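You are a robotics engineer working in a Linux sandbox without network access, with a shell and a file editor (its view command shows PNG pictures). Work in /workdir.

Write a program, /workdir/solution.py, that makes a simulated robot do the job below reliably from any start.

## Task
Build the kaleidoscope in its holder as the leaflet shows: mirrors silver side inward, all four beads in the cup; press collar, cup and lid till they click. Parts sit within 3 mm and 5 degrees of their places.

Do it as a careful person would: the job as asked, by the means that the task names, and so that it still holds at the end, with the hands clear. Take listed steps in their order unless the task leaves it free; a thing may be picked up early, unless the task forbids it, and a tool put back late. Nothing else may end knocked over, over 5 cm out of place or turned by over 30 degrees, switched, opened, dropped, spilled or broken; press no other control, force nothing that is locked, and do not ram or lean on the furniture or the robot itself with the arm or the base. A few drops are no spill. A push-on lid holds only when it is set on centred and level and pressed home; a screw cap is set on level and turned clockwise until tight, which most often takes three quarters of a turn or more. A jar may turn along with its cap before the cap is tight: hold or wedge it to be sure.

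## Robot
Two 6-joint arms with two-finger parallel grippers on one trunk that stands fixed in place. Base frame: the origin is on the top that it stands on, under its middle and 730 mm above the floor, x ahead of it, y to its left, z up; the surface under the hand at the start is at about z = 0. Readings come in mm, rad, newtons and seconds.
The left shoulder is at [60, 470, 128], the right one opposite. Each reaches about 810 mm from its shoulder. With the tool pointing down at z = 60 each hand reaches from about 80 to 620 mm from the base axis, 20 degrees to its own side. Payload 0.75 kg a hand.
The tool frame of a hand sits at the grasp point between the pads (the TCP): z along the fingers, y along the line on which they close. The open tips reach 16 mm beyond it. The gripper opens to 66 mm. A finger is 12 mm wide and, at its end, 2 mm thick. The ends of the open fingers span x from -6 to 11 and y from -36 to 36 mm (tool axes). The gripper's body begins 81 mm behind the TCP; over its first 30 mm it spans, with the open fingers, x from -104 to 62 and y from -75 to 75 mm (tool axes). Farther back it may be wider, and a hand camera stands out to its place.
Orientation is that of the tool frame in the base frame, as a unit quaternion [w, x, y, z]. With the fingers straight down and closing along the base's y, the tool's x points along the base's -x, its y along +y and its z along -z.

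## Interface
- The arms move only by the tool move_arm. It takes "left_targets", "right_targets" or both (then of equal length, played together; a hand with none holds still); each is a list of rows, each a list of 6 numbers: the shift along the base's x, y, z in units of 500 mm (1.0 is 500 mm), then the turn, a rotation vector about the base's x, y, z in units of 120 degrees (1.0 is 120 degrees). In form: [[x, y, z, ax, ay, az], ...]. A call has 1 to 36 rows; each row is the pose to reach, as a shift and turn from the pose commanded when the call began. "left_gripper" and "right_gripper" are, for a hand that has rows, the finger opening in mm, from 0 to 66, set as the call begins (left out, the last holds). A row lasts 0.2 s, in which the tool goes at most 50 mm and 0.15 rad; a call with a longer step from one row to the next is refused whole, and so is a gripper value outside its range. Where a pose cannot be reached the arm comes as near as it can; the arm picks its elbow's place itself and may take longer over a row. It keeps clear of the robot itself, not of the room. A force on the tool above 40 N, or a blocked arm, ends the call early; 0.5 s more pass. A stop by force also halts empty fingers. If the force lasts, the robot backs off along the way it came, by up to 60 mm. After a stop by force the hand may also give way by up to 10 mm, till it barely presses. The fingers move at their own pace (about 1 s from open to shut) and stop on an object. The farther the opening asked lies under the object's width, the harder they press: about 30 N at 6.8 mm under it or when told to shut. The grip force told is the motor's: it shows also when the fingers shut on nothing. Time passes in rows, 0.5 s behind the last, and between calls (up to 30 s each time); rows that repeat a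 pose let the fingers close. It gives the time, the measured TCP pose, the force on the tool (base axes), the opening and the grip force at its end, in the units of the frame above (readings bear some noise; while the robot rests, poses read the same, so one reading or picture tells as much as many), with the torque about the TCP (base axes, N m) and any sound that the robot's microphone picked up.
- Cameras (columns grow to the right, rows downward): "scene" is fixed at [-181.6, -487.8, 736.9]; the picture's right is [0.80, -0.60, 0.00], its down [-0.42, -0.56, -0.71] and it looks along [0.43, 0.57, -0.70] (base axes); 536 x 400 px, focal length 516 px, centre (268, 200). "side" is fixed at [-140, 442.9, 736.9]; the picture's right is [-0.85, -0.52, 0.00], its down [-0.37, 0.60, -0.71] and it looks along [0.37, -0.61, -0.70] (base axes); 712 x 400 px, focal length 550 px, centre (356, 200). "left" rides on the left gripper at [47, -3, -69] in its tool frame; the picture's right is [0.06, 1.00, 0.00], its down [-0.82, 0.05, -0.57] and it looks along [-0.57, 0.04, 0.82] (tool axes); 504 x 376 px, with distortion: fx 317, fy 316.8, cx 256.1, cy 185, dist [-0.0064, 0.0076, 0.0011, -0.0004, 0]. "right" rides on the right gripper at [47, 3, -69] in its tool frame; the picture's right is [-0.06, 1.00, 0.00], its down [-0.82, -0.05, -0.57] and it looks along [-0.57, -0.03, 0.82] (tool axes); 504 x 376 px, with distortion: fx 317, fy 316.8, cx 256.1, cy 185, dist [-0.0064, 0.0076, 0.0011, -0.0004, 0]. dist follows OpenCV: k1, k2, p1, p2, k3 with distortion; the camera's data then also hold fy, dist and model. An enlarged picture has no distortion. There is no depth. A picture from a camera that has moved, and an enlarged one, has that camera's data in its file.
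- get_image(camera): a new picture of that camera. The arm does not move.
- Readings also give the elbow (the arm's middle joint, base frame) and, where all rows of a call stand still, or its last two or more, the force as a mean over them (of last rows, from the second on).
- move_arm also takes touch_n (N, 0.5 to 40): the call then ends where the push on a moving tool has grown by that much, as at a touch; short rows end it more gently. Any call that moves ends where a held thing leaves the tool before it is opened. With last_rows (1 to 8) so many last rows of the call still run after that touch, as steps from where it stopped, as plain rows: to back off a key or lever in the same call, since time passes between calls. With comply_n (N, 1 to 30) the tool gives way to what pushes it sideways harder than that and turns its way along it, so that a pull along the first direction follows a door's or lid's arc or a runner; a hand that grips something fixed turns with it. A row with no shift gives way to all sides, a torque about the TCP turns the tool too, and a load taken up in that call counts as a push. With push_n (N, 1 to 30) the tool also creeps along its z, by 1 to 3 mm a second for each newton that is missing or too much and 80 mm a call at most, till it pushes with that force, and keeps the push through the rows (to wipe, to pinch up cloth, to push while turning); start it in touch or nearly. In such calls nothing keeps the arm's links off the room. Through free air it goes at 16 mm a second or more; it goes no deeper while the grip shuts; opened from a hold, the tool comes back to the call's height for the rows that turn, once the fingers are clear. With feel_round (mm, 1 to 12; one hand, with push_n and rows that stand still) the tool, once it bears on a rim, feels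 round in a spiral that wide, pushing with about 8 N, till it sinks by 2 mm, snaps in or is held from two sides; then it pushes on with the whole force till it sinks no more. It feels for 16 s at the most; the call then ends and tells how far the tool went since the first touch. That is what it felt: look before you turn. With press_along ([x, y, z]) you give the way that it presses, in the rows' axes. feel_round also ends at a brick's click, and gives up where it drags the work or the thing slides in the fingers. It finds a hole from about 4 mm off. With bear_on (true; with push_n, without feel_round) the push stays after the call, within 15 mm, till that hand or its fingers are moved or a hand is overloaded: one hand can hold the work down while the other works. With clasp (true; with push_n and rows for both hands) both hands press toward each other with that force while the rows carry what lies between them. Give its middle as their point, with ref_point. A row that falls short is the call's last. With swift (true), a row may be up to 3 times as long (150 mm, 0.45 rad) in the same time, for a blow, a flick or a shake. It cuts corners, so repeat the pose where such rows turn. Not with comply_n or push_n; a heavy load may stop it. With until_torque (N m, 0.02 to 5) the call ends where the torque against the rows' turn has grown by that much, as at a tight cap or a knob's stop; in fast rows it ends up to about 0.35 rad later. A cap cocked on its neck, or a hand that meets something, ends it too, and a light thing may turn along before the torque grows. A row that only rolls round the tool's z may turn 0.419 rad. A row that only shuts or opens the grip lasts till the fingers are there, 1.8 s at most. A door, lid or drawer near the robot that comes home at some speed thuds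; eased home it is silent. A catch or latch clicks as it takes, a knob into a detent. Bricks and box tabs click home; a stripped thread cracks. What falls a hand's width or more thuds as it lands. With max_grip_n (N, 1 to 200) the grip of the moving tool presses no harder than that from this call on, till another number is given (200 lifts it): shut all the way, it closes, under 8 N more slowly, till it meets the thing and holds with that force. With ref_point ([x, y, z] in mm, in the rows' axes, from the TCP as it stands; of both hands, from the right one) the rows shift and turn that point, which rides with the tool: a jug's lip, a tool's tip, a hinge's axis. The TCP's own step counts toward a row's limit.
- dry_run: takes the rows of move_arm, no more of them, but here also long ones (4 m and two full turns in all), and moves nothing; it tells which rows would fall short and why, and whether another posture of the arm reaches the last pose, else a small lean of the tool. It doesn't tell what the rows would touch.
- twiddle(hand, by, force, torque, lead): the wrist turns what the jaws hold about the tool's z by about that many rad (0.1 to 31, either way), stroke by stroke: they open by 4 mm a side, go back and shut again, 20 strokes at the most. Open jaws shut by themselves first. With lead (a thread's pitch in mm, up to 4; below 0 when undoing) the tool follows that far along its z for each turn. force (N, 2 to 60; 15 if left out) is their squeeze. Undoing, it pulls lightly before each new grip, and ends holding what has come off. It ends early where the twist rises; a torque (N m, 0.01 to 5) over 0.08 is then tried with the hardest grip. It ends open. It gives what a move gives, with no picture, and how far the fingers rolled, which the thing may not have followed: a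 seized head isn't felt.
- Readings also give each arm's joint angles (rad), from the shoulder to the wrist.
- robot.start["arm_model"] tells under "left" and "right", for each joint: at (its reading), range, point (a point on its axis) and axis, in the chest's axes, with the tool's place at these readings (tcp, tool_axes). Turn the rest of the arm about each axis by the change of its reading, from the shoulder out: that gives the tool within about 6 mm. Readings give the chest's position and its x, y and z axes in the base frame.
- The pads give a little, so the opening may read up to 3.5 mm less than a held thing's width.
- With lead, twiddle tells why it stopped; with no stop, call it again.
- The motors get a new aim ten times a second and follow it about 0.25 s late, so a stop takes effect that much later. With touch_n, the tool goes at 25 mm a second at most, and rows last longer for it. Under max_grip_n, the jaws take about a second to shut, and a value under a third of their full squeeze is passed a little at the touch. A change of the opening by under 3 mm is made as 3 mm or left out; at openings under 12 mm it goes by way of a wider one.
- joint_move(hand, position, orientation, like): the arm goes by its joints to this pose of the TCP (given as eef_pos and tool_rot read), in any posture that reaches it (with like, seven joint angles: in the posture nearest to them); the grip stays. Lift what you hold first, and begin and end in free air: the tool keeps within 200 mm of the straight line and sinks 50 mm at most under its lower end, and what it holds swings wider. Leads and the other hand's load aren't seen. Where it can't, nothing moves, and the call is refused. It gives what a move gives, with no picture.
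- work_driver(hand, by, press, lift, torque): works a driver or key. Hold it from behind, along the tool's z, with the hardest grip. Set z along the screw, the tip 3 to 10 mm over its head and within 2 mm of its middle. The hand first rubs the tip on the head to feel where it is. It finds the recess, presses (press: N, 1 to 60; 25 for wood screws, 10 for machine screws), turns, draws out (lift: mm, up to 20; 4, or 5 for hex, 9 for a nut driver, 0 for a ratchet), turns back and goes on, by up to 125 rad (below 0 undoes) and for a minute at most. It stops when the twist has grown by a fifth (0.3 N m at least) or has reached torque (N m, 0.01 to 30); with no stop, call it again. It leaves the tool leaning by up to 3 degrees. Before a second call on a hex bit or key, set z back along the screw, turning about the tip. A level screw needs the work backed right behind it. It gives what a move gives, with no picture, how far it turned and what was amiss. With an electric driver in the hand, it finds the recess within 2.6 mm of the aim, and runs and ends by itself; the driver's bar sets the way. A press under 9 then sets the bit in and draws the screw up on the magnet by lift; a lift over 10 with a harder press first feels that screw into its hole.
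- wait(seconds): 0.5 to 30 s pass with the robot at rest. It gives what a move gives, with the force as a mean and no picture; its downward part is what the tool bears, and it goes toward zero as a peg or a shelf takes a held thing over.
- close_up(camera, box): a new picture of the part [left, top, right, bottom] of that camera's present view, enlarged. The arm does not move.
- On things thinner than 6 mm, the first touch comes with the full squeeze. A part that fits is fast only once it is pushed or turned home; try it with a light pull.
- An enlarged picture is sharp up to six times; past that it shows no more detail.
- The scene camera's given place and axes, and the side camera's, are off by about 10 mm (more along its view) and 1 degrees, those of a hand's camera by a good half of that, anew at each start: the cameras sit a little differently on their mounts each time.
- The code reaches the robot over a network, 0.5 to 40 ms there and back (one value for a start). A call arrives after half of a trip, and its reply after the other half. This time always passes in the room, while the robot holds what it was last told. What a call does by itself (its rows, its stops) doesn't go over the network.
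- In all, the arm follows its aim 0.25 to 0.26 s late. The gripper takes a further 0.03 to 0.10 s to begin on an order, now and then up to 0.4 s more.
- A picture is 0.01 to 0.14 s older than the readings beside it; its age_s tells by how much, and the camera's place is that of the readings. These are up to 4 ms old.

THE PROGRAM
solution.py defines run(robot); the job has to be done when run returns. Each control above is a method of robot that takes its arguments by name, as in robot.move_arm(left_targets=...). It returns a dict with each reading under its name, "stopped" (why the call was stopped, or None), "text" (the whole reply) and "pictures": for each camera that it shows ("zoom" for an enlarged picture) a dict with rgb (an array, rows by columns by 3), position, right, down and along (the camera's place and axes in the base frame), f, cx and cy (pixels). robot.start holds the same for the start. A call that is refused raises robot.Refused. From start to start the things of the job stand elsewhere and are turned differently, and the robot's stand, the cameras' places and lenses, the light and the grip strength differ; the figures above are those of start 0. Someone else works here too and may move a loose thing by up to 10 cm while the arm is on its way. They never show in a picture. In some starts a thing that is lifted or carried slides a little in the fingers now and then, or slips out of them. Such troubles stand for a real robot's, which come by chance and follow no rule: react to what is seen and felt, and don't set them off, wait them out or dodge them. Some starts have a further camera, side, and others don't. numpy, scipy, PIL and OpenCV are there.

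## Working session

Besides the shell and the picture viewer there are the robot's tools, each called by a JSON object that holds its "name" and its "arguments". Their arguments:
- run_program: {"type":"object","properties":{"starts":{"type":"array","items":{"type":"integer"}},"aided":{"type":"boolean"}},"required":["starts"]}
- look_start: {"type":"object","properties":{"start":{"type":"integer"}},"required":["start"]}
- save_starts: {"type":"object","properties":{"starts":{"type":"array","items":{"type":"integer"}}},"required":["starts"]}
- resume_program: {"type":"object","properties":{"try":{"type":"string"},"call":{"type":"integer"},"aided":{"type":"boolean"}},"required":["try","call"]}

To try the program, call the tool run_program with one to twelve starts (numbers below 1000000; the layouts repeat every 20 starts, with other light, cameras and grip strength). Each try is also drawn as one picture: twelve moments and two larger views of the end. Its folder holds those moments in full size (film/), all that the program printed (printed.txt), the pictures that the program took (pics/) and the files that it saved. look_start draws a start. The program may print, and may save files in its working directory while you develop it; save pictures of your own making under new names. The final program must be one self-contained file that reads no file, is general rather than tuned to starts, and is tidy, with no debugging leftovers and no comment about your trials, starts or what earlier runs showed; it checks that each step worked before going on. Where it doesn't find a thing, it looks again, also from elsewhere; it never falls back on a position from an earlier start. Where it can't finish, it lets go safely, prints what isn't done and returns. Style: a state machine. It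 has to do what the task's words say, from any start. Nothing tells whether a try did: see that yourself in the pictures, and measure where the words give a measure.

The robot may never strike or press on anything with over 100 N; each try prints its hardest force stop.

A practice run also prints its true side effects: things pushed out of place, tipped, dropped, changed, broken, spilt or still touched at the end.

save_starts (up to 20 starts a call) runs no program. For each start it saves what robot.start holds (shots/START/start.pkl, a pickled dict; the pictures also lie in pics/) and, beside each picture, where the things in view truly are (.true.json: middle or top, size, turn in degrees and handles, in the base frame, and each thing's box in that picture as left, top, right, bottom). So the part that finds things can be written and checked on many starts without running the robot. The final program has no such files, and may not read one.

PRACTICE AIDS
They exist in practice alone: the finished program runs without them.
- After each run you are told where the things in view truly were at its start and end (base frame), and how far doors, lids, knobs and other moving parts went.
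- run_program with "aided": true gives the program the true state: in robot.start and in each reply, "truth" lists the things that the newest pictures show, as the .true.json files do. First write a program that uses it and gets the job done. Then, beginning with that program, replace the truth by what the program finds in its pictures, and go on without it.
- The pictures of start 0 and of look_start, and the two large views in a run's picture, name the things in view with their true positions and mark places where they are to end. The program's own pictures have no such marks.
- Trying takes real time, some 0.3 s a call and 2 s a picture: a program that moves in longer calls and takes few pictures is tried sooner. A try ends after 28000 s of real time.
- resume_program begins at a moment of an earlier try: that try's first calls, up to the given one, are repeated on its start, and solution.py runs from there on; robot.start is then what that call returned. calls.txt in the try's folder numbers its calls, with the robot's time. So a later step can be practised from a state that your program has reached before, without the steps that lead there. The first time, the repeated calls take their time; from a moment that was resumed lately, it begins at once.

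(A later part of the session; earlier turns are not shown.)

{"name": "run_program", "arguments": {"starts": [300,301,302,303,304,305,306,307,308,309,310,311]}}

```text
start 300: the program ran to its end; ended at 583 s after 439 calls; force stops 0; side effects: none; picture: runs/028_start300/film.png
truly, at the start (base frame, mm): mirror strip middle [213.0, 185.0, 63.0], turned -90.0 degrees; mirror strip middle [213.0, 125.0, 63.0], turned -90.0 degrees; mirror strip middle [213.0, 65.0, 63.0], turned -90.0 degrees; faceted bead middle [128.0, -31.0, 20.0], turned -48.0 degrees; faceted bead middle [258.0, -59.0, 20.0], turned -7.0 degrees; faceted bead middle [88.0, -155.0, 20.0], turned 77.0 degrees; faceted bead middle [163.0, -249.0, 8.0], turned 132.0 degrees; tube collar middle [280.0, 82.0, 26.0], turned -156.0 degrees; bead cup middle [204.0, -131.0, 27.0], turned -166.0 degrees; frosted lid middle [240.0, -237.0, 16.0], turned -55.0 degrees; teal painting smock middle [399.0, -367.0, 24.0], its own corners (two of the hem, then the upper outer ends) [[412.0, -271.0, 5.0], [487.0, -453.0, 3.0], [423.0, -410.0, 8.0], [344.0, -373.0, 3.0]], the middle of its top edge [465.0, -343.0, 1.0], 20% lying open; kaleidoscope tube middle [183.0, -10.0, 58.0], turned -90.0 degrees; kaleidoscope leaflet middle [475.0, -20.0, 133.0], turned -94.0 degrees; kit board middle [163.0, -10.0, 19.0], turned -90.0 degrees; yellow painted t-shirt middle [396.0, 359.0, 32.0], its own corners (two of the hem, then the upper outer ends) [[317.0, 355.0, 1.0], [389.0, 363.0, 1.0], [445.0, 261.0, 1.0], [341.0, 436.0, 1.0]], the middle of its top edge [480.0, 337.0, 5.0], 20% lying open
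truly, at the end (base frame, mm): mirror strip middle [177.0, -20.0, 67.0], turned 150.0 degrees; mirror strip middle [178.0, 0.0, 67.0], turned 30.0 degrees; mirror strip middle [195.0, -10.0, 67.0], turned -90.0 degrees; faceted bead middle [192.0, -8.0, 132.0], turned -66.0 degrees; faceted bead middle [182.0, -23.0, 132.0], turned 97.0 degrees; faceted bead middle [177.0, 3.0, 132.0], turned 137.0 degrees; faceted bead middle [172.0, -11.0, 132.0], turned -88.0 degrees; tube collar middle [183.0, -9.0, 112.0], turned 92.0 degrees; bead cup middle [183.0, -9.0, 135.0], turned -91.0 degrees; frosted lid middle [183.0, -9.0, 147.0], turned 21.0 degrees; teal painting smock middle [399.0, -367.0, 24.0], its own corners (two of the hem, then the upper outer ends) [[412.0, -271.0, 5.0], [487.0, -453.0, 3.0], [423.0, -410.0, 8.0], [344.0, -373.0, 3.0]], the middle of its top edge [465.0, -343.0, 1.0], 20% lying open; yellow painted t-shirt middle [396.0, 359.0, 32.0], its own corners (two of the hem, then the upper outer ends) [[317.0, 355.0, 1.0], [389.0, 363.0, 1.0], [445.0, 261.0, 1.0], [341.0, 436.0, 1.0]], the middle of its top edge [480.0, 337.0, 5.0], 20% lying open; kaleidoscope tube middle [183.0, -9.0, 58.0], turned -90.0 degrees; kaleidoscope leaflet middle [475.0, -20.0, 133.0], turned -94.0 degrees
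The kaleidoscope is built.
built 10 1111211111 920s dry

start 301: the program ran to its end; ended at 593 s after 437 calls; force stops 0; side effects: none; picture: runs/028_start301/film.png
truly, at the start (base frame, mm): mirror strip middle [213.0, 235.0, 63.0], turned -90.0 degrees; mirror strip middle [213.0, 175.0, 63.0], turned -90.0 degrees; mirror strip middle [213.0, 115.0, 63.0], turned -90.0 degrees; faceted bead middle [109.0, 92.0, 20.0], turned -43.0 degrees; faceted bead middle [299.0, 20.0, 8.0], turned -112.0 degrees; faceted bead middle [160.0, -142.0, 20.0], turned 132.0 degrees; faceted bead middle [99.0, -62.0, 20.0], turned 87.0 degrees; tube collar middle [97.0, 249.0, 30.0], turned 144.0 degrees; bead cup middle [208.0, -55.0, 27.0], turned 90.0 degrees; frosted lid middle [227.0, -155.0, 18.0], turned 28.0 degrees; kaleidoscope leaflet middle [443.0, 43.0, 133.0], turned -96.0 degrees; kaleidoscope tube middle [183.0, 40.0, 58.0], turned -90.0 degrees; kit board middle [163.0, 40.0, 19.0], turned -90.0 degrees; teal painting smock middle [399.0, -317.0, 24.0], its own corners (two of the hem, then the upper outer ends) [[412.0, -221.0, 5.0], [487.0, -403.0, 3.0], [424.0, -360.0, 8.0], [344.0, -323.0, 3.0]], the middle of its top edge [465.0, -293.0, 1.0], 20% lying open; yellow painted t-shirt middle [396.0, 409.0, 32.0], its own corners (two of the hem, then the upper outer ends) [[317.0, 405.0, 1.0], [389.0, 413.0, 1.0], [445.0, 311.0, 1.0], [341.0, 486.0, 1.0]], the middle of its top edge [480.0, 387.0, 5.0], 20% lying open
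truly, at the end (base frame, mm): mirror strip middle [177.0, 30.0, 67.0], turned 150.0 degrees; mirror strip middle [177.0, 50.0, 67.0], turned 30.0 degrees; mirror strip middle [195.0, 40.0, 67.0], turned -90.0 degrees; faceted bead middle [182.0, 53.0, 132.0], turned 41.0 degrees; faceted bead middle [176.0, 38.0, 132.0], turned -47.0 degrees; faceted bead middle [197.0, 38.0, 132.0], turned -157.0 degrees; faceted bead middle [187.0, 27.0, 132.0], turned 161.0 degrees; tube collar middle [183.0, 40.0, 112.0], turned 70.0 degrees; bead cup middle [183.0, 40.0, 135.0], turned 30.0 degrees; frosted lid middle [183.0, 40.0, 147.0], turned 103.0 degrees; yellow painted t-shirt middle [396.0, 409.0, 32.0], its own corners (two of the hem, then the upper outer ends) [[317.0, 405.0, 1.0], [389.0, 413.0, 1.0], [445.0, 311.0, 1.0], [341.0, 486.0, 1.0]], the middle of its top edge [480.0, 387.0, 5.0], 20% lying open; teal painting smock middle [399.0, -317.0, 24.0], its own corners (two of the hem, then the upper outer ends) [[412.0, -221.0, 5.0], [487.0, -403.0, 3.0], [424.0, -360.0, 8.0], [344.0, -323.0, 3.0]], the middle of its top edge [465.0, -293.0, 1.0], 20% lying open; kaleidoscope tube middle [183.0, 40.0, 58.0], turned -90.0 degrees; kaleidoscope leaflet middle [443.0, 43.0, 133.0], turned -96.0 degrees; kit board middle [163.0, 40.0, 19.0], turned -90.0 degrees
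The kaleidoscope is built.
built 10 1111111111 968s

start 302: the program ran to its end; ended at 636 s after 501 calls; force stops 0; side effects: none; picture: runs/028_start302/film.png
truly, at the start (base frame, mm): mirror strip middle [213.0, 235.0, 63.0], turned -90.0 degrees; mirror strip middle [213.0, 175.0, 63.0], turned -90.0 degrees; mirror strip middle [213.0, 115.0, 63.0], turned -90.0 degrees; faceted bead middle [136.0, -55.0, 20.0], turned -2.0 degrees; faceted bead middle [211.0, -53.0, 20.0], turned -63.0 degrees; faceted bead middle [260.0, -159.0, 20.0], turned 56.0 degrees; faceted bead middle [249.0, 12.0, 20.0], turned 96.0 degrees; tube collar middle [151.0, 279.0, 28.0], turned -137.0 degrees; bead cup middle [78.0, 181.0, 27.0], turned 43.0 degrees; frosted lid middle [208.0, -143.0, 18.0], turned 90.0 degrees; teal painting smock middle [399.0, -317.0, 24.0], its own corners (two of the hem, then the upper outer ends) [[412.0, -221.0, 5.0], [487.0, -403.0, 3.0], [423.0, -360.0, 8.0], [344.0, -323.0, 3.0]], the middle of its top edge [465.0, -293.0, 1.0], 20% lying open; yellow painted t-shirt middle [396.0, 409.0, 32.0], its own corners (two of the hem, then the upper outer ends) [[317.0, 405.0, 1.0], [389.0, 413.0, 1.0], [445.0, 311.0, 1.0], [341.0, 486.0, 1.0]], the middle of its top edge [480.0, 387.0, 5.0], 20% lying open; kaleidoscope leaflet middle [434.0, 50.0, 133.0], turned -101.0 degrees; kaleidoscope tube middle [183.0, 40.0, 58.0], turned -90.0 degrees
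truly, at the end (base frame, mm): mirror strip middle [178.0, 30.0, 67.0], turned 149.0 degrees; mirror strip middle [177.0, 50.0, 67.0], turned 29.0 degrees; mirror strip middle [195.0, 40.0, 67.0], turned -91.0 degrees; faceted bead middle [192.0, 47.0, 132.0], turned 58.0 degrees; faceted bead middle [177.0, 49.0, 132.0], turned -152.0 degrees; faceted bead middle [187.0, 28.0, 132.0], turned -39.0 degrees; faceted bead middle [173.0, 33.0, 132.0], turned 47.0 degrees; tube collar middle [183.0, 40.0, 112.0], turned 161.0 degrees; bead cup middle [183.0, 40.0, 135.0], turned -32.0 degrees; frosted lid middle [183.0, 40.0, 147.0], turned -60.0 degrees; yellow painted t-shirt middle [396.0, 409.0, 32.0], its own corners (two of the hem, then the upper outer ends) [[317.0, 405.0, 1.0], [389.0, 413.0, 1.0], [445.0, 311.0, 1.0], [341.0, 486.0, 1.0]], the middle of its top edge [480.0, 387.0, 5.0], 20% lying open; teal painting smock middle [399.0, -317.0, 24.0], its own corners (two of the hem, then the upper outer ends) [[412.0, -221.0, 5.0], [487.0, -403.0, 3.0], [423.0, -360.0, 8.0], [344.0, -323.0, 3.0]], the middle of its top edge [465.0, -293.0, 1.0], 20% lying open; kaleidoscope leaflet middle [434.0, 50.0, 133.0], turned -101.0 degrees; kaleidoscope tube middle [183.0, 40.0, 58.0], turned -91.0 degrees; kit board middle [163.0, 40.0, 19.0], turned -90.0 degrees
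truly, parts that move: brown gift mailer right front ear turns from 90 (shut) to 0 (open) degrees: -0 at the start, -0 to -0 on the way, -0 at the end
The kaleidoscope is built.
built 10 1221111111 1034s

start 303: the program ran to its end; ended at 674 s after 479 calls; force stops 0; side effects: none; picture: runs/028_start303/film.png
truly, at the start (base frame, mm): mirror strip middle [213.0, 235.0, 63.0], turned -90.0 degrees; mirror strip middle [213.0, 175.0, 63.0], turned -90.0 degrees; mirror strip middle [213.0, 115.0, 63.0], turned -90.0 degrees; faceted bead middle [133.0, 110.0, 20.0], turned 32.0 degrees; faceted bead middle [251.0, 118.0, 20.0], turned -22.0 degrees; faceted bead middle [180.0, 105.0, 20.0], turned -38.0 degrees; faceted bead middle [133.0, -89.0, 20.0], turned 101.0 degrees; tube collar middle [99.0, 269.0, 30.0], turned 79.0 degrees; bead cup middle [252.0, -58.0, 27.0], turned 114.0 degrees; frosted lid middle [188.0, -181.0, 18.0], turned 172.0 degrees; kaleidoscope tube middle [183.0, 40.0, 58.0], turned -90.0 degrees; kaleidoscope leaflet middle [490.0, 4.0, 133.0], turned -89.0 degrees; kit board middle [163.0, 40.0, 19.0], turned -90.0 degrees; yellow painted t-shirt middle [396.0, 409.0, 32.0], its own corners (two of the hem, then the upper outer ends) [[317.0, 405.0, 1.0], [389.0, 413.0, 1.0], [445.0, 311.0, 1.0], [341.0, 486.0, 1.0]], the middle of its top edge [480.0, 387.0, 5.0], 20% lying open; teal painting smock middle [399.0, -317.0, 24.0], its own corners (two of the hem, then the upper outer ends) [[412.0, -221.0, 5.0], [487.0, -403.0, 3.0], [424.0, -360.0, 8.0], [344.0, -323.0, 3.0]], the middle of its top edge [465.0, -293.0, 1.0], 20% lying open
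truly, at the end (base frame, mm): mirror strip middle [177.0, 30.0, 67.0], turned 148.0 degrees; mirror strip middle [177.0, 49.0, 67.0], turned 28.0 degrees; mirror strip middle [194.0, 39.0, 67.0], turned -92.0 degrees; faceted bead middle [191.0, 36.0, 132.0], turned 146.0 degrees; faceted bead middle [176.0, 31.0, 132.0], turned -97.0 degrees; faceted bead middle [171.0, 45.0, 132.0], turned -86.0 degrees; faceted bead middle [186.0, 53.0, 132.0], turned -129.0 degrees; tube collar middle [183.0, 40.0, 112.0], turned 1.0 degrees; bead cup middle [183.0, 40.0, 135.0], turned -36.0 degrees; frosted lid middle [183.0, 40.0, 147.0], turned -113.0 degrees; yellow painted t-shirt middle [396.0, 409.0, 32.0], its own corners (two of the hem, then the upper outer ends) [[317.0, 405.0, 1.0], [389.0, 413.0, 1.0], [445.0, 311.0, 1.0], [341.0, 486.0, 1.0]], the middle of its top edge [480.0, 387.0, 5.0], 20% lying open; teal painting smock middle [399.0, -317.0, 24.0], its own corners (two of the hem, then the upper outer ends) [[412.0, -221.0, 5.0], [487.0, -403.0, 3.0], [424.0, -360.0, 8.0], [344.0, -323.0, 3.0]], the middle of its top edge [465.0, -293.0, 1.0], 20% lying open; kaleidoscope tube middle [183.0, 40.0, 58.0], turned -92.0 degrees; kit board middle [163.0, 40.0, 19.0], turned -90.0 degrees
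The kaleidoscope is built.
built 10 1111111111 1090s slid:mirror[0. 0. 4.] slid:mirror[-0.  1.  5.] slid:cup[ 1. -0.  4.]

start 304: the program ran to its end; ended at 606 s after 476 calls; force stops 0; side effects: none; picture: runs/028_start304/film.png
truly, at the start (base frame, mm): mirror strip middle [213.0, 235.0, 63.0], turned -90.0 degrees; mirror strip middle [213.0, 175.0, 63.0], turned -90.0 degrees; mirror strip middle [213.0, 115.0, 63.0], turned -90.0 degrees; faceted bead middle [86.0, 2.0, 20.0], turned -92.0 degrees; faceted bead middle [168.0, 238.0, 20.0], turned 79.0 degrees; faceted bead middle [195.0, -74.0, 20.0], turned -153.0 degrees; faceted bead middle [205.0, -112.0, 20.0], turned 163.0 degrees; tube collar middle [280.0, 216.0, 26.0], turned -83.0 degrees; bead cup middle [53.0, 183.0, 24.0], turned 110.0 degrees; frosted lid middle [198.0, -172.0, 18.0], turned 27.0 degrees; yellow painted t-shirt middle [396.0, 409.0, 32.0], its own corners (two of the hem, then the upper outer ends) [[317.0, 405.0, 1.0], [389.0, 413.0, 1.0], [445.0, 311.0, 1.0], [341.0, 486.0, 1.0]], the middle of its top edge [480.0, 387.0, 5.0], 20% lying open; teal painting smock middle [399.0, -317.0, 24.0], its own corners (two of the hem, then the upper outer ends) [[412.0, -221.0, 5.0], [487.0, -403.0, 3.0], [423.0, -360.0, 8.0], [344.0, -323.0, 3.0]], the middle of its top edge [465.0, -293.0, 1.0], 20% lying open; kaleidoscope tube middle [183.0, 40.0, 58.0], turned -90.0 degrees; kaleidoscope leaflet middle [459.0, 24.0, 133.0], turned -95.0 degrees; kit board middle [163.0, 40.0, 19.0], turned -90.0 degrees
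truly, at the end (base frame, mm): mirror strip middle [177.0, 31.0, 67.0], turned 150.0 degrees; mirror strip middle [178.0, 50.0, 67.0], turned 30.0 degrees; mirror strip middle [195.0, 40.0, 67.0], turned -90.0 degrees; faceted bead middle [192.0, 44.0, 132.0], turned -141.0 degrees; faceted bead middle [173.0, 34.0, 132.0], turned -10.0 degrees; faceted bead middle [179.0, 53.0, 132.0], turned -48.0 degrees; faceted bead middle [187.0, 27.0, 132.0], turned 169.0 degrees; tube collar middle [183.0, 40.0, 112.0], turned 160.0 degrees; bead cup middle [183.0, 40.0, 135.0], turned 174.0 degrees; frosted lid middle [183.0, 40.0, 147.0], turned 102.0 degrees; yellow painted t-shirt middle [396.0, 409.0, 32.0], its own corners (two of the hem, then the upper outer ends) [[317.0, 405.0, 1.0], [389.0, 413.0, 1.0], [445.0, 311.0, 1.0], [341.0, 486.0, 1.0]], the middle of its top edge [480.0, 387.0, 5.0], 20% lying open; teal painting smock middle [399.0, -317.0, 24.0], its own corners (two of the hem, then the upper outer ends) [[412.0, -221.0, 5.0], [487.0, -403.0, 3.0], [423.0, -360.0, 8.0], [344.0, -323.0, 3.0]], the middle of its top edge [465.0, -293.0, 1.0], 20% lying open; kaleidoscope tube middle [183.0, 40.0, 58.0], turned -90.0 degrees; kit board middle [163.0, 40.0, 19.0], turned -90.0 degrees; kaleidoscope leaflet middle [459.0, 24.0, 133.0], turned -95.0 degrees
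The kaleidoscope is built.
built 10 1211111111 1047s dry

start 305: the program ran to its end; ended at 633 s after 472 calls; force stops 0; side effects: none; picture: runs/028_start305/film.png
truly, at the start (base frame, mm): mirror strip middle [213.0, 235.0, 63.0], turned -90.0 degrees; mirror strip middle [213.0, 175.0, 63.0], turned -90.0 degrees; mirror strip middle [213.0, 115.0, 63.0], turned -90.0 degrees; faceted bead middle [138.0, 123.0, 20.0], turned -123.0 degrees; faceted bead middle [78.0, -135.0, 20.0], turned -176.0 degrees; faceted bead middle [202.0, -90.0, 20.0], turned 67.0 degrees; faceted bead middle [151.0, -138.0, 20.0], turned -55.0 degrees; tube collar middle [157.0, 284.0, 26.0], turned -147.0 degrees; bead cup middle [272.0, 5.0, 24.0], turned 70.0 degrees; frosted lid middle [242.0, -148.0, 18.0], turned 75.0 degrees; kaleidoscope leaflet middle [454.0, 52.0, 133.0], turned -98.0 degrees; kaleidoscope tube middle [183.0, 40.0, 58.0], turned -90.0 degrees; kit board middle [163.0, 40.0, 19.0], turned -90.0 degrees; teal painting smock middle [399.0, -317.0, 24.0], its own corners (two of the hem, then the upper outer ends) [[412.0, -221.0, 5.0], [487.0, -403.0, 3.0], [423.0, -360.0, 8.0], [344.0, -323.0, 3.0]], the middle of its top edge [465.0, -293.0, 1.0], 20% lying open; yellow painted t-shirt middle [396.0, 409.0, 32.0], its own corners (two of the hem, then the upper outer ends) [[317.0, 405.0, 1.0], [389.0, 413.0, 1.0], [445.0, 311.0, 1.0], [341.0, 486.0, 1.0]], the middle of its top edge [480.0, 387.0, 5.0], 20% lying open
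truly, at the end (base frame, mm): mirror strip middle [177.0, 30.0, 67.0], turned 150.0 degrees; mirror strip middle [177.0, 50.0, 67.0], turned 30.0 degrees; mirror strip middle [194.0, 41.0, 67.0], turned -90.0 degrees; faceted bead middle [176.0, 30.0, 132.0], turned -159.0 degrees; faceted bead middle [174.0, 46.0, 132.0], turned -95.0 degrees; faceted bead middle [191.0, 51.0, 132.0], turned -90.0 degrees; faceted bead middle [190.0, 35.0, 132.0], turned -1.0 degrees; tube collar middle [183.0, 40.0, 112.0], turned -180.0 degrees; bead cup middle [183.0, 40.0, 135.0], turned 101.0 degrees; frosted lid middle [183.0, 40.0, 147.0], turned 152.0 degrees; yellow painted t-shirt middle [396.0, 409.0, 32.0], its own corners (two of the hem, then the upper outer ends) [[317.0, 405.0, 1.0], [389.0, 413.0, 1.0], [445.0, 311.0, 1.0], [341.0, 486.0, 1.0]], the middle of its top edge [480.0, 387.0, 5.0], 20% lying open; teal painting smock middle [399.0, -317.0, 24.0], its own corners (two of the hem, then the upper outer ends) [[412.0, -221.0, 5.0], [487.0, -403.0, 3.0], [423.0, -360.0, 8.0], [344.0, -323.0, 3.0]], the middle of its top edge [465.0, -293.0, 1.0], 20% lying open; kaleidoscope tube middle [183.0, 40.0, 58.0], turned -90.0 degrees; kaleidoscope leaflet middle [454.0, 52.0, 133.0], turned -98.0 degrees; kit board middle [163.0, 40.0, 19.0], turned -90.0 degrees
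The kaleidoscope is built.
built 10 1211111111 1019s

start 306: the program ran to its end; ended at 680 s after 489 calls; force stops 0; side effects: none; picture: runs/028_start306/film.png
truly, at the start (base frame, mm): mirror strip middle [213.0, 235.0, 63.0], turned -90.0 degrees; mirror strip middle [213.0, 175.0, 63.0], turned -90.0 degrees; mirror strip middle [213.0, 115.0, 63.0], turned -90.0 degrees; faceted bead middle [150.0, 90.0, 20.0], turned -168.0 degrees; faceted bead middle [76.0, -181.0, 20.0], turned 13.0 degrees; faceted bead middle [64.0, 140.0, 20.0], turned 77.0 degrees; faceted bead middle [182.0, -67.0, 20.0], turned 5.0 degrees; tube collar middle [114.0, 200.0, 30.0], turned 10.0 degrees; bead cup middle [275.0, 91.0, 23.0], turned -145.0 degrees; frosted lid middle [208.0, -143.0, 18.0], turned 90.0 degrees; kaleidoscope leaflet middle [498.0, 34.0, 133.0], turned -91.0 degrees; kaleidoscope tube middle [183.0, 40.0, 58.0], turned -90.0 degrees; kit board middle [163.0, 40.0, 19.0], turned -90.0 degrees; teal painting smock middle [399.0, -317.0, 24.0], its own corners (two of the hem, then the upper outer ends) [[412.0, -221.0, 5.0], [487.0, -403.0, 3.0], [424.0, -360.0, 8.0], [344.0, -323.0, 3.0]], the middle of its top edge [465.0, -293.0, 1.0], 20% lying open; yellow painted t-shirt middle [396.0, 409.0, 32.0], its own corners (two of the hem, then the upper outer ends) [[317.0, 405.0, 1.0], [389.0, 413.0, 1.0], [445.0, 311.0, 1.0], [341.0, 486.0, 1.0]], the middle of its top edge [480.0, 387.0, 5.0], 20% lying open
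truly, at the end (base frame, mm): mirror strip middle [177.0, 31.0, 67.0], turned 148.0 degrees; mirror strip middle [178.0, 51.0, 67.0], turned 28.0 degrees; mirror strip middle [194.0, 41.0, 67.0], turned -92.0 degrees; faceted bead middle [194.0, 37.0, 132.0], turned -177.0 degrees; faceted bead middle [178.0, 33.0, 132.0], turned 105.0 degrees; faceted bead middle [174.0, 48.0, 132.0], turned 49.0 degrees; faceted bead middle [191.0, 52.0, 132.0], turned -53.0 degrees; tube collar middle [183.0, 41.0, 112.0], turned -65.0 degrees; bead cup middle [183.0, 41.0, 135.0], turned 136.0 degrees; frosted lid middle [183.0, 41.0, 147.0], turned 165.0 degrees; yellow painted t-shirt middle [396.0, 409.0, 32.0], its own corners (two of the hem, then the upper outer ends) [[317.0, 405.0, 1.0], [389.0, 413.0, 1.0], [445.0, 311.0, 1.0], [341.0, 486.0, 1.0]], the middle of its top edge [480.0, 387.0, 5.0], 20% lying open; teal painting smock middle [399.0, -317.0, 24.0], its own corners (two of the hem, then the upper outer ends) [[412.0, -221.0, 5.0], [487.0, -403.0, 3.0], [424.0, -360.0, 8.0], [344.0, -323.0, 3.0]], the middle of its top edge [465.0, -293.0, 1.0], 20% lying open; kaleidoscope tube middle [183.0, 41.0, 58.0], turned -92.0 degrees; kit board middle [163.0, 40.0, 19.0], turned -90.0 degrees
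The kaleidoscope is built.
built 10 1111111211 1085s look_around:orange bead

start 307: the program ran to its end; ended at 692 s after 529 calls; force stops 0; side effects: none; picture: runs/028_start307/film.png
truly, at the start (base frame, mm): mirror strip middle [213.0, 235.0, 63.0], turned -90.0 degrees; mirror strip middle [213.0, 175.0, 63.0], turned -90.0 degrees; mirror strip middle [213.0, 115.0, 63.0], turned -90.0 degrees; faceted bead middle [158.0, -46.0, 20.0], turned 168.0 degrees; faceted bead middle [214.0, -110.0, 20.0], turned 62.0 degrees; faceted bead middle [243.0, 11.0, 20.0], turned -5.0 degrees; faceted bead middle [250.0, -118.0, 20.0], turned 149.0 degrees; tube collar middle [151.0, 139.0, 30.0], turned -103.0 degrees; bead cup middle [228.0, -55.0, 27.0], turned 110.0 degrees; frosted lid middle [242.0, -189.0, 15.0], turned -142.0 degrees; kaleidoscope leaflet middle [465.0, 23.0, 133.0], turned -84.0 degrees; kaleidoscope tube middle [183.0, 40.0, 58.0], turned -90.0 degrees; teal painting smock middle [399.0, -317.0, 24.0], its own corners (two of the hem, then the upper outer ends) [[412.0, -221.0, 5.0], [487.0, -403.0, 3.0], [424.0, -360.0, 8.0], [344.0, -323.0, 3.0]], the middle of its top edge [465.0, -293.0, 1.0], 20% lying open; kit board middle [163.0, 40.0, 19.0], turned -90.0 degrees; yellow painted t-shirt middle [396.0, 409.0, 32.0], its own corners (two of the hem, then the upper outer ends) [[317.0, 405.0, 1.0], [389.0, 413.0, 1.0], [445.0, 311.0, 1.0], [341.0, 486.0, 1.0]], the middle of its top edge [480.0, 387.0, 5.0], 20% lying open
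truly, at the end (base frame, mm): mirror strip middle [177.0, 31.0, 67.0], turned 149.0 degrees; mirror strip middle [177.0, 50.0, 67.0], turned 29.0 degrees; mirror strip middle [194.0, 40.0, 67.0], turned -91.0 degrees; faceted bead middle [192.0, 42.0, 132.0], turned 112.0 degrees; faceted bead middle [172.0, 43.0, 132.0], turned 155.0 degrees; faceted bead middle [182.0, 30.0, 132.0], turned -104.0 degrees; faceted bead middle [182.0, 55.0, 132.0], turned -34.0 degrees; tube collar middle [183.0, 41.0, 112.0], turned 120.0 degrees; bead cup middle [183.0, 41.0, 135.0], turned -147.0 degrees; frosted lid middle [183.0, 41.0, 147.0], turned -65.0 degrees; yellow painted t-shirt middle [396.0, 409.0, 32.0], its own corners (two of the hem, then the upper outer ends) [[317.0, 405.0, 1.0], [389.0, 413.0, 1.0], [445.0, 311.0, 1.0], [341.0, 486.0, 1.0]], the middle of its top edge [480.0, 387.0, 5.0], 20% lying open; teal painting smock middle [399.0, -317.0, 24.0], its own corners (two of the hem, then the upper outer ends) [[412.0, -221.0, 5.0], [487.0, -403.0, 3.0], [424.0, -360.0, 8.0], [344.0, -323.0, 3.0]], the middle of its top edge [465.0, -293.0, 1.0], 20% lying open; kaleidoscope tube middle [183.0, 41.0, 58.0], turned -91.0 degrees; kit board middle [163.0, 40.0, 19.0], turned -90.0 degrees
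The kaleidoscope is built.
built 10 2121111111 1130s

start 308: the program ran to its end; ended at 605 s after 438 calls; force stops 0; side effects: none; picture: runs/028_start308/film.png
truly, at the start (base frame, mm): mirror strip middle [213.0, 235.0, 63.0], turned -90.0 degrees; mirror strip middle [213.0, 175.0, 63.0], turned -90.0 degrees; mirror strip middle [213.0, 115.0, 63.0], turned -90.0 degrees; faceted bead middle [96.0, 94.0, 20.0], turned 49.0 degrees; faceted bead middle [64.0, -155.0, 20.0], turned -165.0 degrees; faceted bead middle [177.0, 149.0, 20.0], turned -116.0 degrees; faceted bead middle [136.0, -116.0, 20.0], turned -103.0 degrees; tube collar middle [95.0, 250.0, 30.0], turned -45.0 degrees; bead cup middle [208.0, -55.0, 27.0], turned 90.0 degrees; frosted lid middle [243.0, -159.0, 18.0], turned -162.0 degrees; kaleidoscope leaflet middle [441.0, 25.0, 133.0], turned -88.0 degrees; kaleidoscope tube middle [183.0, 40.0, 58.0], turned -90.0 degrees; teal painting smock middle [399.0, -317.0, 24.0], its own corners (two of the hem, then the upper outer ends) [[412.0, -221.0, 5.0], [487.0, -403.0, 3.0], [424.0, -360.0, 8.0], [344.0, -323.0, 3.0]], the middle of its top edge [465.0, -293.0, 1.0], 20% lying open; kit board middle [163.0, 40.0, 19.0], turned -90.0 degrees; yellow painted t-shirt middle [396.0, 409.0, 32.0], its own corners (two of the hem, then the upper outer ends) [[317.0, 405.0, 1.0], [389.0, 413.0, 1.0], [445.0, 311.0, 1.0], [341.0, 486.0, 1.0]], the middle of its top edge [480.0, 387.0, 5.0], 20% lying open
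truly, at the end (base frame, mm): mirror strip middle [177.0, 31.0, 67.0], turned 150.0 degrees; mirror strip middle [178.0, 51.0, 67.0], turned 30.0 degrees; mirror strip middle [195.0, 41.0, 67.0], turned -90.0 degrees; faceted bead middle [196.0, 40.0, 132.0], turned 146.0 degrees; faceted bead middle [184.0, 50.0, 132.0], turned 13.0 degrees; faceted bead middle [185.0, 29.0, 132.0], turned 147.0 degrees; faceted bead middle [173.0, 40.0, 132.0], turned -23.0 degrees; tube collar middle [183.0, 40.0, 112.0], turned -120.0 degrees; bead cup middle [183.0, 40.0, 135.0], turned 44.0 degrees; frosted lid middle [183.0, 40.0, 147.0], turned -72.0 degrees; yellow painted t-shirt middle [396.0, 409.0, 32.0], its own corners (two of the hem, then the upper outer ends) [[317.0, 405.0, 1.0], [389.0, 413.0, 1.0], [445.0, 311.0, 1.0], [341.0, 486.0, 1.0]], the middle of its top edge [480.0, 387.0, 5.0], 20% lying open; teal painting smock middle [399.0, -317.0, 24.0], its own corners (two of the hem, then the upper outer ends) [[412.0, -221.0, 5.0], [487.0, -403.0, 3.0], [424.0, -360.0, 8.0], [344.0, -323.0, 3.0]], the middle of its top edge [465.0, -293.0, 1.0], 20% lying open; kaleidoscope tube middle [183.0, 40.0, 58.0], turned -90.0 degrees; kit board middle [163.0, 40.0, 19.0], turned -90.0 degrees; kaleidoscope leaflet middle [441.0, 25.0, 133.0], turned -88.0 degrees
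The kaleidoscope is built.
built 10 1111111111 936s

start 309: the program ran to its end; ended at 686 s after 503 calls; force stops 0; side effects: none; picture: runs/028_start309/film.png
truly, at the start (base frame, mm): mirror strip middle [213.0, 185.0, 63.0], turned -90.0 degrees; mirror strip middle [213.0, 125.0, 63.0], turned -90.0 degrees; mirror strip middle [213.0, 65.0, 63.0], turned -90.0 degrees; faceted bead middle [147.0, -71.0, 20.0], turned 154.0 degrees; faceted bead middle [130.0, 192.0, 20.0], turned -43.0 degrees; faceted bead middle [237.0, -157.0, 20.0], turned -129.0 degrees; faceted bead middle [182.0, 85.0, 20.0], turned 63.0 degrees; tube collar middle [277.0, 98.0, 26.0], turned 140.0 degrees; bead cup middle [275.0, -48.0, 23.0], turned 113.0 degrees; frosted lid middle [250.0, -223.0, 17.0], turned -26.0 degrees; yellow painted t-shirt middle [396.0, 359.0, 32.0], its own corners (two of the hem, then the upper outer ends) [[317.0, 355.0, 1.0], [389.0, 363.0, 1.0], [445.0, 261.0, 1.0], [341.0, 436.0, 1.0]], the middle of its top edge [480.0, 337.0, 5.0], 20% lying open; teal painting smock middle [399.0, -367.0, 24.0], its own corners (two of the hem, then the upper outer ends) [[412.0, -271.0, 5.0], [487.0, -453.0, 3.0], [423.0, -410.0, 8.0], [344.0, -373.0, 3.0]], the middle of its top edge [465.0, -343.0, 1.0], 20% lying open; kaleidoscope tube middle [183.0, -10.0, 58.0], turned -90.0 degrees; kaleidoscope leaflet middle [496.0, -12.0, 133.0], turned -91.0 degrees
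truly, at the end (base frame, mm): mirror strip middle [177.0, -19.0, 67.0], turned 149.0 degrees; mirror strip middle [178.0, 1.0, 67.0], turned 29.0 degrees; mirror strip middle [195.0, -10.0, 67.0], turned -91.0 degrees; faceted bead middle [196.0, -15.0, 132.0], turned -169.0 degrees; faceted bead middle [181.0, -22.0, 132.0], turned 138.0 degrees; faceted bead middle [172.0, -6.0, 132.0], turned -43.0 degrees; faceted bead middle [185.0, 3.0, 132.0], turned 64.0 degrees; tube collar middle [183.0, -10.0, 112.0], turned 58.0 degrees; bead cup middle [183.0, -10.0, 135.0], turned -169.0 degrees; frosted lid middle [183.0, -10.0, 147.0], turned -28.0 degrees; yellow painted t-shirt middle [396.0, 359.0, 32.0], its own corners (two of the hem, then the upper outer ends) [[317.0, 355.0, 1.0], [389.0, 363.0, 1.0], [445.0, 261.0, 1.0], [341.0, 436.0, 1.0]], the middle of its top edge [480.0, 337.0, 5.0], 20% lying open; teal painting smock middle [399.0, -367.0, 24.0], its own corners (two of the hem, then the upper outer ends) [[412.0, -271.0, 5.0], [487.0, -453.0, 3.0], [423.0, -410.0, 8.0], [344.0, -373.0, 3.0]], the middle of its top edge [465.0, -343.0, 1.0], 20% lying open; kaleidoscope tube middle [183.0, -10.0, 58.0], turned -91.0 degrees
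The kaleidoscope is built.
built 10 2111112111 1129s look_around:green bead

start 310: the program ran to its end; ended at 616 s after 446 calls; force stops 0; side effects: none; picture: runs/028_start310/film.png
truly, at the start (base frame, mm): mirror strip middle [213.0, 235.0, 63.0], turned -90.0 degrees; mirror strip middle [213.0, 175.0, 63.0], turned -90.0 degrees; mirror strip middle [213.0, 115.0, 63.0], turned -90.0 degrees; faceted bead middle [83.0, 29.0, 20.0], turned -16.0 degrees; faceted bead middle [254.0, 10.0, 20.0], turned 78.0 degrees; faceted bead middle [124.0, -184.0, 20.0], turned -94.0 degrees; faceted bead middle [273.0, -84.0, 8.0], turned -180.0 degrees; tube collar middle [164.0, 130.0, 30.0], turned 167.0 degrees; bead cup middle [185.0, -55.0, 27.0], turned 57.0 degrees; frosted lid middle [208.0, -188.0, 18.0], turned -41.0 degrees; kaleidoscope tube middle [183.0, 40.0, 58.0], turned -90.0 degrees; kaleidoscope leaflet middle [491.0, 26.0, 133.0], turned -91.0 degrees; kit board middle [163.0, 40.0, 19.0], turned -90.0 degrees; yellow painted t-shirt middle [396.0, 409.0, 32.0], its own corners (two of the hem, then the upper outer ends) [[317.0, 405.0, 1.0], [389.0, 413.0, 1.0], [445.0, 311.0, 1.0], [341.0, 486.0, 1.0]], the middle of its top edge [480.0, 387.0, 5.0], 20% lying open; teal painting smock middle [399.0, -317.0, 24.0], its own corners (two of the hem, then the upper outer ends) [[412.0, -221.0, 5.0], [487.0, -403.0, 3.0], [424.0, -360.0, 8.0], [344.0, -323.0, 3.0]], the middle of its top edge [465.0, -293.0, 1.0], 20% lying open
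truly, at the end (base frame, mm): mirror strip middle [178.0, 30.0, 67.0], turned 150.0 degrees; mirror strip middle [177.0, 51.0, 67.0], turned 30.0 degrees; mirror strip middle [195.0, 40.0, 67.0], turned -90.0 degrees; faceted bead middle [193.0, 41.0, 132.0], turned -145.0 degrees; faceted bead middle [180.0, 32.0, 132.0], turned 42.0 degrees; faceted bead middle [183.0, 55.0, 132.0], turned 110.0 degrees; faceted bead middle [170.0, 44.0, 132.0], turned 107.0 degrees; tube collar middle [183.0, 41.0, 112.0], turned -60.0 degrees; bead cup middle [183.0, 41.0, 135.0], turned 10.0 degrees; frosted lid middle [183.0, 41.0, 147.0], turned -131.0 degrees; yellow painted t-shirt middle [396.0, 409.0, 32.0], its own corners (two of the hem, then the upper outer ends) [[317.0, 405.0, 1.0], [389.0, 413.0, 1.0], [445.0, 311.0, 1.0], [341.0, 486.0, 1.0]], the middle of its top edge [480.0, 387.0, 5.0], 20% lying open; teal painting smock middle [399.0, -317.0, 24.0], its own corners (two of the hem, then the upper outer ends) [[412.0, -221.0, 5.0], [487.0, -403.0, 3.0], [424.0, -360.0, 8.0], [344.0, -323.0, 3.0]], the middle of its top edge [465.0, -293.0, 1.0], 20% lying open; kaleidoscope tube middle [183.0, 41.0, 58.0], turned -90.0 degrees; kit board middle [163.0, 40.0, 19.0], turned -90.0 degrees
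The kaleidoscope is built.
built 10 1111111111 1040s

start 311: the program ran to its end; ended at 595 s after 450 calls; force stops 0; side effects: none; picture: runs/028_start311/film.png
truly, at the start (base frame, mm): mirror strip middle [213.0, 235.0, 63.0], turned -90.0 degrees; mirror strip middle [213.0, 175.0, 63.0], turned -90.0 degrees; mirror strip middle [213.0, 115.0, 63.0], turned -90.0 degrees; faceted bead middle [157.0, 120.0, 20.0], turned -14.0 degrees; faceted bead middle [257.0, -40.0, 20.0], turned -96.0 degrees; faceted bead middle [71.0, -162.0, 20.0], turned -140.0 degrees; faceted bead middle [153.0, -59.0, 20.0], turned 86.0 degrees; tube collar middle [106.0, 196.0, 30.0], turned -119.0 degrees; bead cup middle [275.0, 99.0, 23.0], turned -105.0 degrees; frosted lid middle [269.0, -156.0, 16.0], turned -172.0 degrees; kaleidoscope tube middle [183.0, 40.0, 58.0], turned -90.0 degrees; yellow painted t-shirt middle [396.0, 409.0, 32.0], its own corners (two of the hem, then the upper outer ends) [[317.0, 405.0, 1.0], [389.0, 413.0, 1.0], [445.0, 311.0, 1.0], [341.0, 486.0, 1.0]], the middle of its top edge [480.0, 387.0, 5.0], 20% lying open; kaleidoscope leaflet middle [495.0, 41.0, 133.0], turned -93.0 degrees; kit board middle [163.0, 40.0, 19.0], turned -90.0 degrees; teal painting smock middle [399.0, -317.0, 24.0], its own corners (two of the hem, then the upper outer ends) [[412.0, -221.0, 5.0], [487.0, -403.0, 3.0], [424.0, -360.0, 8.0], [344.0, -323.0, 3.0]], the middle of its top edge [465.0, -293.0, 1.0], 20% lying open
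truly, at the end (base frame, mm): mirror strip middle [177.0, 31.0, 67.0], turned 150.0 degrees; mirror strip middle [177.0, 50.0, 67.0], turned 30.0 degrees; mirror strip middle [195.0, 40.0, 67.0], turned -90.0 degrees; faceted bead middle [191.0, 42.0, 132.0], turned -133.0 degrees; faceted bead middle [181.0, 30.0, 132.0], turned -118.0 degrees; faceted bead middle [179.0, 53.0, 132.0], turned 27.0 degrees; faceted bead middle [169.0, 41.0, 132.0], turned -17.0 degrees; tube collar middle [183.0, 40.0, 112.0], turned 165.0 degrees; bead cup middle [183.0, 40.0, 135.0], turned 179.0 degrees; frosted lid middle [183.0, 40.0, 147.0], turned -128.0 degrees; yellow painted t-shirt middle [396.0, 409.0, 32.0], its own corners (two of the hem, then the upper outer ends) [[317.0, 405.0, 1.0], [389.0, 413.0, 1.0], [445.0, 311.0, 1.0], [341.0, 486.0, 1.0]], the middle of its top edge [480.0, 387.0, 5.0], 20% lying open; teal painting smock middle [399.0, -317.0, 24.0], its own corners (two of the hem, then the upper outer ends) [[412.0, -221.0, 5.0], [487.0, -403.0, 3.0], [424.0, -360.0, 8.0], [344.0, -323.0, 3.0]], the middle of its top edge [465.0, -293.0, 1.0], 20% lying open; kaleidoscope tube middle [183.0, 40.0, 58.0], turned -90.0 degrees; kit board middle [163.0, 40.0, 19.0], turned -90.0 degrees; kaleidoscope leaflet middle [495.0, 41.0, 133.0], turned -93.0 degrees
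The kaleidoscope is built.
built 10 1111111111 940s
```

```bash
cd /workdir; grep -n "" runs/028_start307/log.txt | sed -n 14,135p | cut -c1-170
```

```text
14:. find collar [-32.12 99.04 11.93] z[-0.04 0.11] yaw 0.0
15:. find lid [ 58.8 -228.39 9.33] z[ 6.62 -17.15] yaw 2.6
16:. find cup [ 45.34 -95.66 12.43] z[ 0.02 -0.08] yaw -0.0
17:. find red bead [-25.28 -86.56 12. ] z[0. 0.] yaw 0.0
18:. find green bead [ 31.31 -151.06 12. ] z[0. 0.] yaw 0.0
19:. find orange bead [ 60.5 -28.79 12. ] z[0. 0.] yaw 0.0
20:. find purple bead [ 66.91 -159.16 12. ] z[0. 0.] yaw 0.0
21:. find mirror 1 [29.97 74.92 12.41] z[0.07 0.32] yaw -0.2
22:. find mirror 2 [ 30.06 135.58 12.27] z[ 0.05 -0.27] yaw 0.4
23:. find mirror 3 [ 29.75 195.3 12.09] z[0.3 0.08] yaw -0.3
24:choose left t=48 n=17
25:. learn v10 (584, 0.78) [ 1.9 0.5 -1.1] [-0.4 0. -0.1]
26:approach mirror 1 left t=48 n=19
27:. grip 16.0 -> 16.2 0.0
28:. learn v11 (213, 0.74) [-0.7 0.2 1.1] [0.1 0. 0. ]
29:. again mirror 1 [30.43 74.9 12.48] z[-0.04 0.15] yaw 0.1 
30:. line [ 30.3 75.2 128.5] err [-0.4 -1.1 -0.8] [-0. 0. -0.1] F [-1. -0. 3.]
31:. learn v12 (183, 0.7) [ 0. 0.2 -0.2] [0. 0. 0.]
32:. again mirror 1 [30.45 74.88 12.61] z[-0.13 -0.02] yaw -0.0 
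33:take mirror 1 left t=72 n=23
34:. line [ 30.2 74.8 119.6] err [ 0.7 -1. 0. ] [-0.2 -0. 0.2] F [ 1. -1. 4.]
35:. settle 1 [ 0.6 -1. 22. ] -> [ 0.3 -0.5 21.8]
36:. line [30.3 74.9 99.6] err [-0.1 0.1 0.7] [ 0.1 -0.1 0.1] F [ 0. -1. 4.]
37:. line [30.1 75. 97.6] err [-0. -0.5 0.1] [-0. -0. -0.] F [ 1. -1. 3.]
38:. grip 0 -> 1.4 33.0
39:. line [ 29.9 75.1 131. ] err [-0.8 0.9 -1. ] [ 0.4 0.3 -0. ] F [ 0. -1. -5.]
40:carry_over mirror 1 left t=80 n=29
41:. line [ 29.1 76.1 221. ] err [1.3 0.4 0.5] [-0.3 -0.1 -0.4] F [ 0. -2. -4.]
42:. learn v13 (187, 0.88) [-0.1 0.4 0.6] [ 0. -0. -0.1]
43:. held [-0.55 0. 83.38] z[0.17 0.13] yaw 90.0 
44:. line [ 11.6 0.3 215.4] err [ 2.2 -0.5 -0.4] [ 0. -0.1 -0.2] F [ 5. -13. 4.]
45:aim mirror 1 left t=84 n=32
46:. learn v14 (302, 0.97) [-0.8 -0.5 -1.2] [ 0.2 -0. 0.2]
47:. learn v15 (302, 0.9) [0.3 0.3 0.5] [0. 0. 0.1]
48:. held [-0.19 0.43 83.72] z[ 0.73 -0.24] yaw 89.4 
49:. settle 2 [ 1.9 -0.4 18.1] -> [-0.6 -0.4 16.2]
50:. line [ 11.7 -0.9 195.6] err [-1.4 0.4 -0. ] [ 0. -0. -0.2] F [ 2. -10. 3.]
51:. settle 8 [-1.4 0.4 -0. ] -> [0.1 0.7 0.9]
52:. learn v16 (304, 0.96) [-0. -0.2 0.1] [ 0. 0. -0.]
53:. learn v17 (286, 0.9) [0.2 0.1 0.1] [0. 0. 0.]
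54:. held [-0.33 0.38 83.79] z[ 0.75 -0.28] yaw 89.5 
55:. line [ 11.8 -0.8 191.7] err [ 0.3 -0.9 1.3] [-0.5 -0.2 0.1] F [ 2. -9. 3.]
56:. settle 2 [ 0.5 -1.6 1.2] -> [ 0.1 -0.2 0.2]
57:insert mirror 1 left t=99 n=46
58:. line [ 11.8 -0.8 180.7] err [ 1.1 -1.9 6.3] [-1.1 -0.3 -0.1] F [ 2. -6. 10.]
59:. line [ 12.9 -2.7 201.7] err [ 0.2 0.4 -1.9] [0.4 0.1 0.1] F [-4. 10. -5.]
60:aim mirror 1 left t=101 n=48
61:. learn v18 (307, 0.98) [-0.1 -0.1 -0.1] [ 0. -0. -0.]
62:. learn v19 (286, 0.9) [ 0.1 0.1 -0. ] [0. 0. 0.]
63:. held [-0.69 0.5 83.9 ] z[ 0.88 -0.35] yaw 89.4 
64:. settle 2 [ 1.7 -3. 4. ] -> [ 0.5 -0.3 4. ]
65:. line [ 11.8 -0.6 195.8] err [ 0.4 -0.2 -0.3] [-0.2 -0.1 0.1] F [ 1. -2. 4.]
66:. settle 8 [ 0.6 -0.5 -0.3] -> [ 0.4 0.6 -3.3]
67:. learn v20 (302, 0.96) [ 0. -0.1 -0. ] [-0. 0. 0.]
68:. learn v21 (276, 0.88) [ 0.1 0. -0. ] [-0. 0. 0.]
69:. held [-0.74 0.61 83.66] z[ 0.84 -0.39] yaw 89.5 
70:. line [ 11.8 -0.5 191.6] err [ 0.8 -0.1 -2.3] [ 0. 0.1 -0.1] F [ 5. -15. 4.]
71:. settle 2 [ 0.7 -0. -2.3] -> [-0.1 -0.4 -2.8]
72:insert mirror 1 left t=116 n=62
73:. line [ 11.8 -0.5 180.6] err [-0.2 -0.6 -0.3] [-0. 0. -0.1] F [ 4. -14. 3.]
74:. line [ 11.8 -0.5 148.7] err [-0.3 -0.3 1.7] [-0.2 -0. 0. ] F [ 4. -10. 3.]
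75:. line [ 11.8 -0.5 111.9] err [-0.1 -0.1 1.8] [-0.2 -0.3 0. ] F [ 0. -1. 4.]
76:drop_in mirror 1 left t=120 n=65
77:. grip 9 -> 8.6 0.0
78:check mirror 1 left t=122 n=66
79:. line [ 11.4 0.3 158. ] err [ 0.1 -0.4 -3.1] [ 0.7 0.2 -0. ] F [ 1. -2. -5.]
80:. line [ 11.5 -0.1 158. ] err [ 0. -0.1 -0.1] [-0. -0. 0.] F [ 0. 2. -5.]
81:. line [ 0.1 12. 158. ] err [-0.7 -0.9 -1. ] [ 0.2 0. -0.1] F [ 4. -12. 3.]
82:. grip 66.0 -> 65.9 0.0
83:. learn v22 (412, 0.86) [ 0. -0.1 -0.3] [0. 0. 0.1]
84:. learn v23 (242, 0.9) [-0. -0.1 -0. ] [0. 0. 0.]
85:. seated mirror 1 [11.89 0.27 16.21] z[-0.15 0.23] yaw 0.1  
86:choose mirror 1 left t=130 n=71
87:. learn v24 (588, 0.84) [-0.2 1.2 -0. ] [ 0.3 -0.3 -0. ]
88:approach mirror 2 left t=130 n=72
89:. grip 16.0 -> 16.6 0.0
90:. learn v25 (250, 0.79) [-0.4 0.1 0.3] [ 0. -0.1 0. ]
91:. again mirror 2 [ 30.13 135.64 12.32] z[ 0. -0.31] yaw 0.2 
92:. line [ 30.1 135. 128.3] err [-0.1 -0.3 -0.6] [0.1 0.3 0.3] F [ 0. -1. 4.]
93:. learn v26 (221, 0.7) [0. 0.1 0. ] [-0. -0. -0.]
94:. again mirror 2 [ 30.08 135.66 12.39] z[-0.06 -0.37] yaw 0.2 
95:take mirror 2 left t=138 n=75
96:. line [ 30. 135. 119.4] err [0. 0.4 0.1] [-0.1 0.2 0.2] F [ 0. -2. 4.]
97:. line [ 30. 135.1 99.4] err [ 1. -1. 0.4] [-0.1 0.1 0.1] F [ 1. -0. 4.]
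98:. settle 1 [ 1. -1. 2.4] -> [-0.1 0.6 1.8]
99:. line [ 29.9 135.7 97.4] err [ 0. -0.3 0.7] [ 0.1 0. -0. ] F [ 1. -1. 3.]
100:. grip 0 -> 1.4 32.2
101:. line [ 30.2 135.3 132.7] err [-0.5 0.6 0.3] [0.3 0.3 0.1] F [ 1. -1. -6.]
102:carry_over mirror 2 left t=147 n=81
103:. line [ 29.7 135.8 221.2] err [-1.4 1.2 -0.4] [-0.2 -0. -0.2] F [ 1. -1. -4.]
104:. learn v27 (108, 0.8) [ 0.1 -1.4 0. ] [-0. -0.1 -0.1]
105:. held [-1.23 0. 85.3 ] z[ 0.57 -0.01] yaw 90.1 
106:. line [ -6.2 10. 217.3] err [-0.2 -1.2 -0.5] [-0.2 -0.2 0.2] F [ 4. -12. 5.]
107:aim mirror 2 left t=154 n=85
108:. learn v28 (369, 0.94) [-0.6 -0.8 -0.4] [ 0.2 -0.1 0.1]
109:. learn v29 (259, 0.91) [-0.9 -1.1 -1.2] [ 0.1 -0.1 -0. ]
110:. held [-1.25 0.36 85.31] z[ 0.72 -0.22] yaw 89.9 
111:. settle 2 [-0.5 -1.8 19.2] -> [ 0.1 0.2 19.5]
112:. line [ -6. 10.1 197.2] err [-0.3 -0.4 -0.3] [0.1 0.1 0. ] F [ 3. -13. 3.]
113:. settle 8 [-0.4 -0.3 -0.3] -> [-0.5 -0.1 -0.6]
114:. learn v30 (360, 0.94) [0. 0. 0.1] [-0. -0.1 -0. ]
115:. learn v31 (223, 0.92) [-0.2 -0.5 -0.2] [ 0. -0. 0.]
116:. held [-1.57 0.42 85.27] z[ 0.97 -0.26] yaw 89.5 
117:. line [ -6. 10.1 193.2] err [ 0. -1. 1.5] [-0.3 -0.1 0.4] F [ 3. -10. 3.]
118:. settle 1 [ 0.2 -1.5 1.5] -> [-0.2 -0.2 1.1]
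119:insert mirror 2 left t=168 n=98
120:. line [ -6. 10.1 182.2] err [1.3 0.4 0.1] [-0.1 -0.1 0.4] F [ 2. -11. 4.]
121:. line [ -6. 10.1 150.3] err [ 0.5 -0.6 1.5] [-0.2 -0.2 0. ] F [ 0. -1. 4.]
122:. line [ -6. 10.1 111.9] err [-0.5 1.5 1.9] [-0.3 -0. -0.1] F [-0. 0. 3.]
123:drop_in mirror 2 left t=173 n=101
124:. grip 9 -> 8.6 0.0
125:check mirror 2 left t=175 n=102
126:. line [ -6.9 13.1 158.2] err [-0.4 0.6 -2.5] [ 0.4 0.3 -0.1] F [ 1. -0. -6.]
127:. line [-10.5 -5.9 158.2] err [ 1.8 0.8 -0.3] [0.3 0. 0.1] F [-2. 10. -4.]
128:. grip 66.0 -> 65.9 0.1
129:. learn v32 (339, 0.93) [ 0.2 -0.5 -0.1] [0.1 0.1 0. ]
130:. learn v33 (215, 0.8) [ 0.2 -0.5 0.2] [0. 0. 0.]
131:. seated mirror 2 [-5.97 10.27 16.23] z[ 0.16 -0.23] yaw 120.0  
132:choose mirror 2 left t=182 n=106
133:. learn v34 (577, 0.81) [2.3 1.2 0.2] [-0.2 0.1 0. ]
134:approach mirror 3 left t=182 n=107
135:. grip 16.0 -> 15.8 0.0
```

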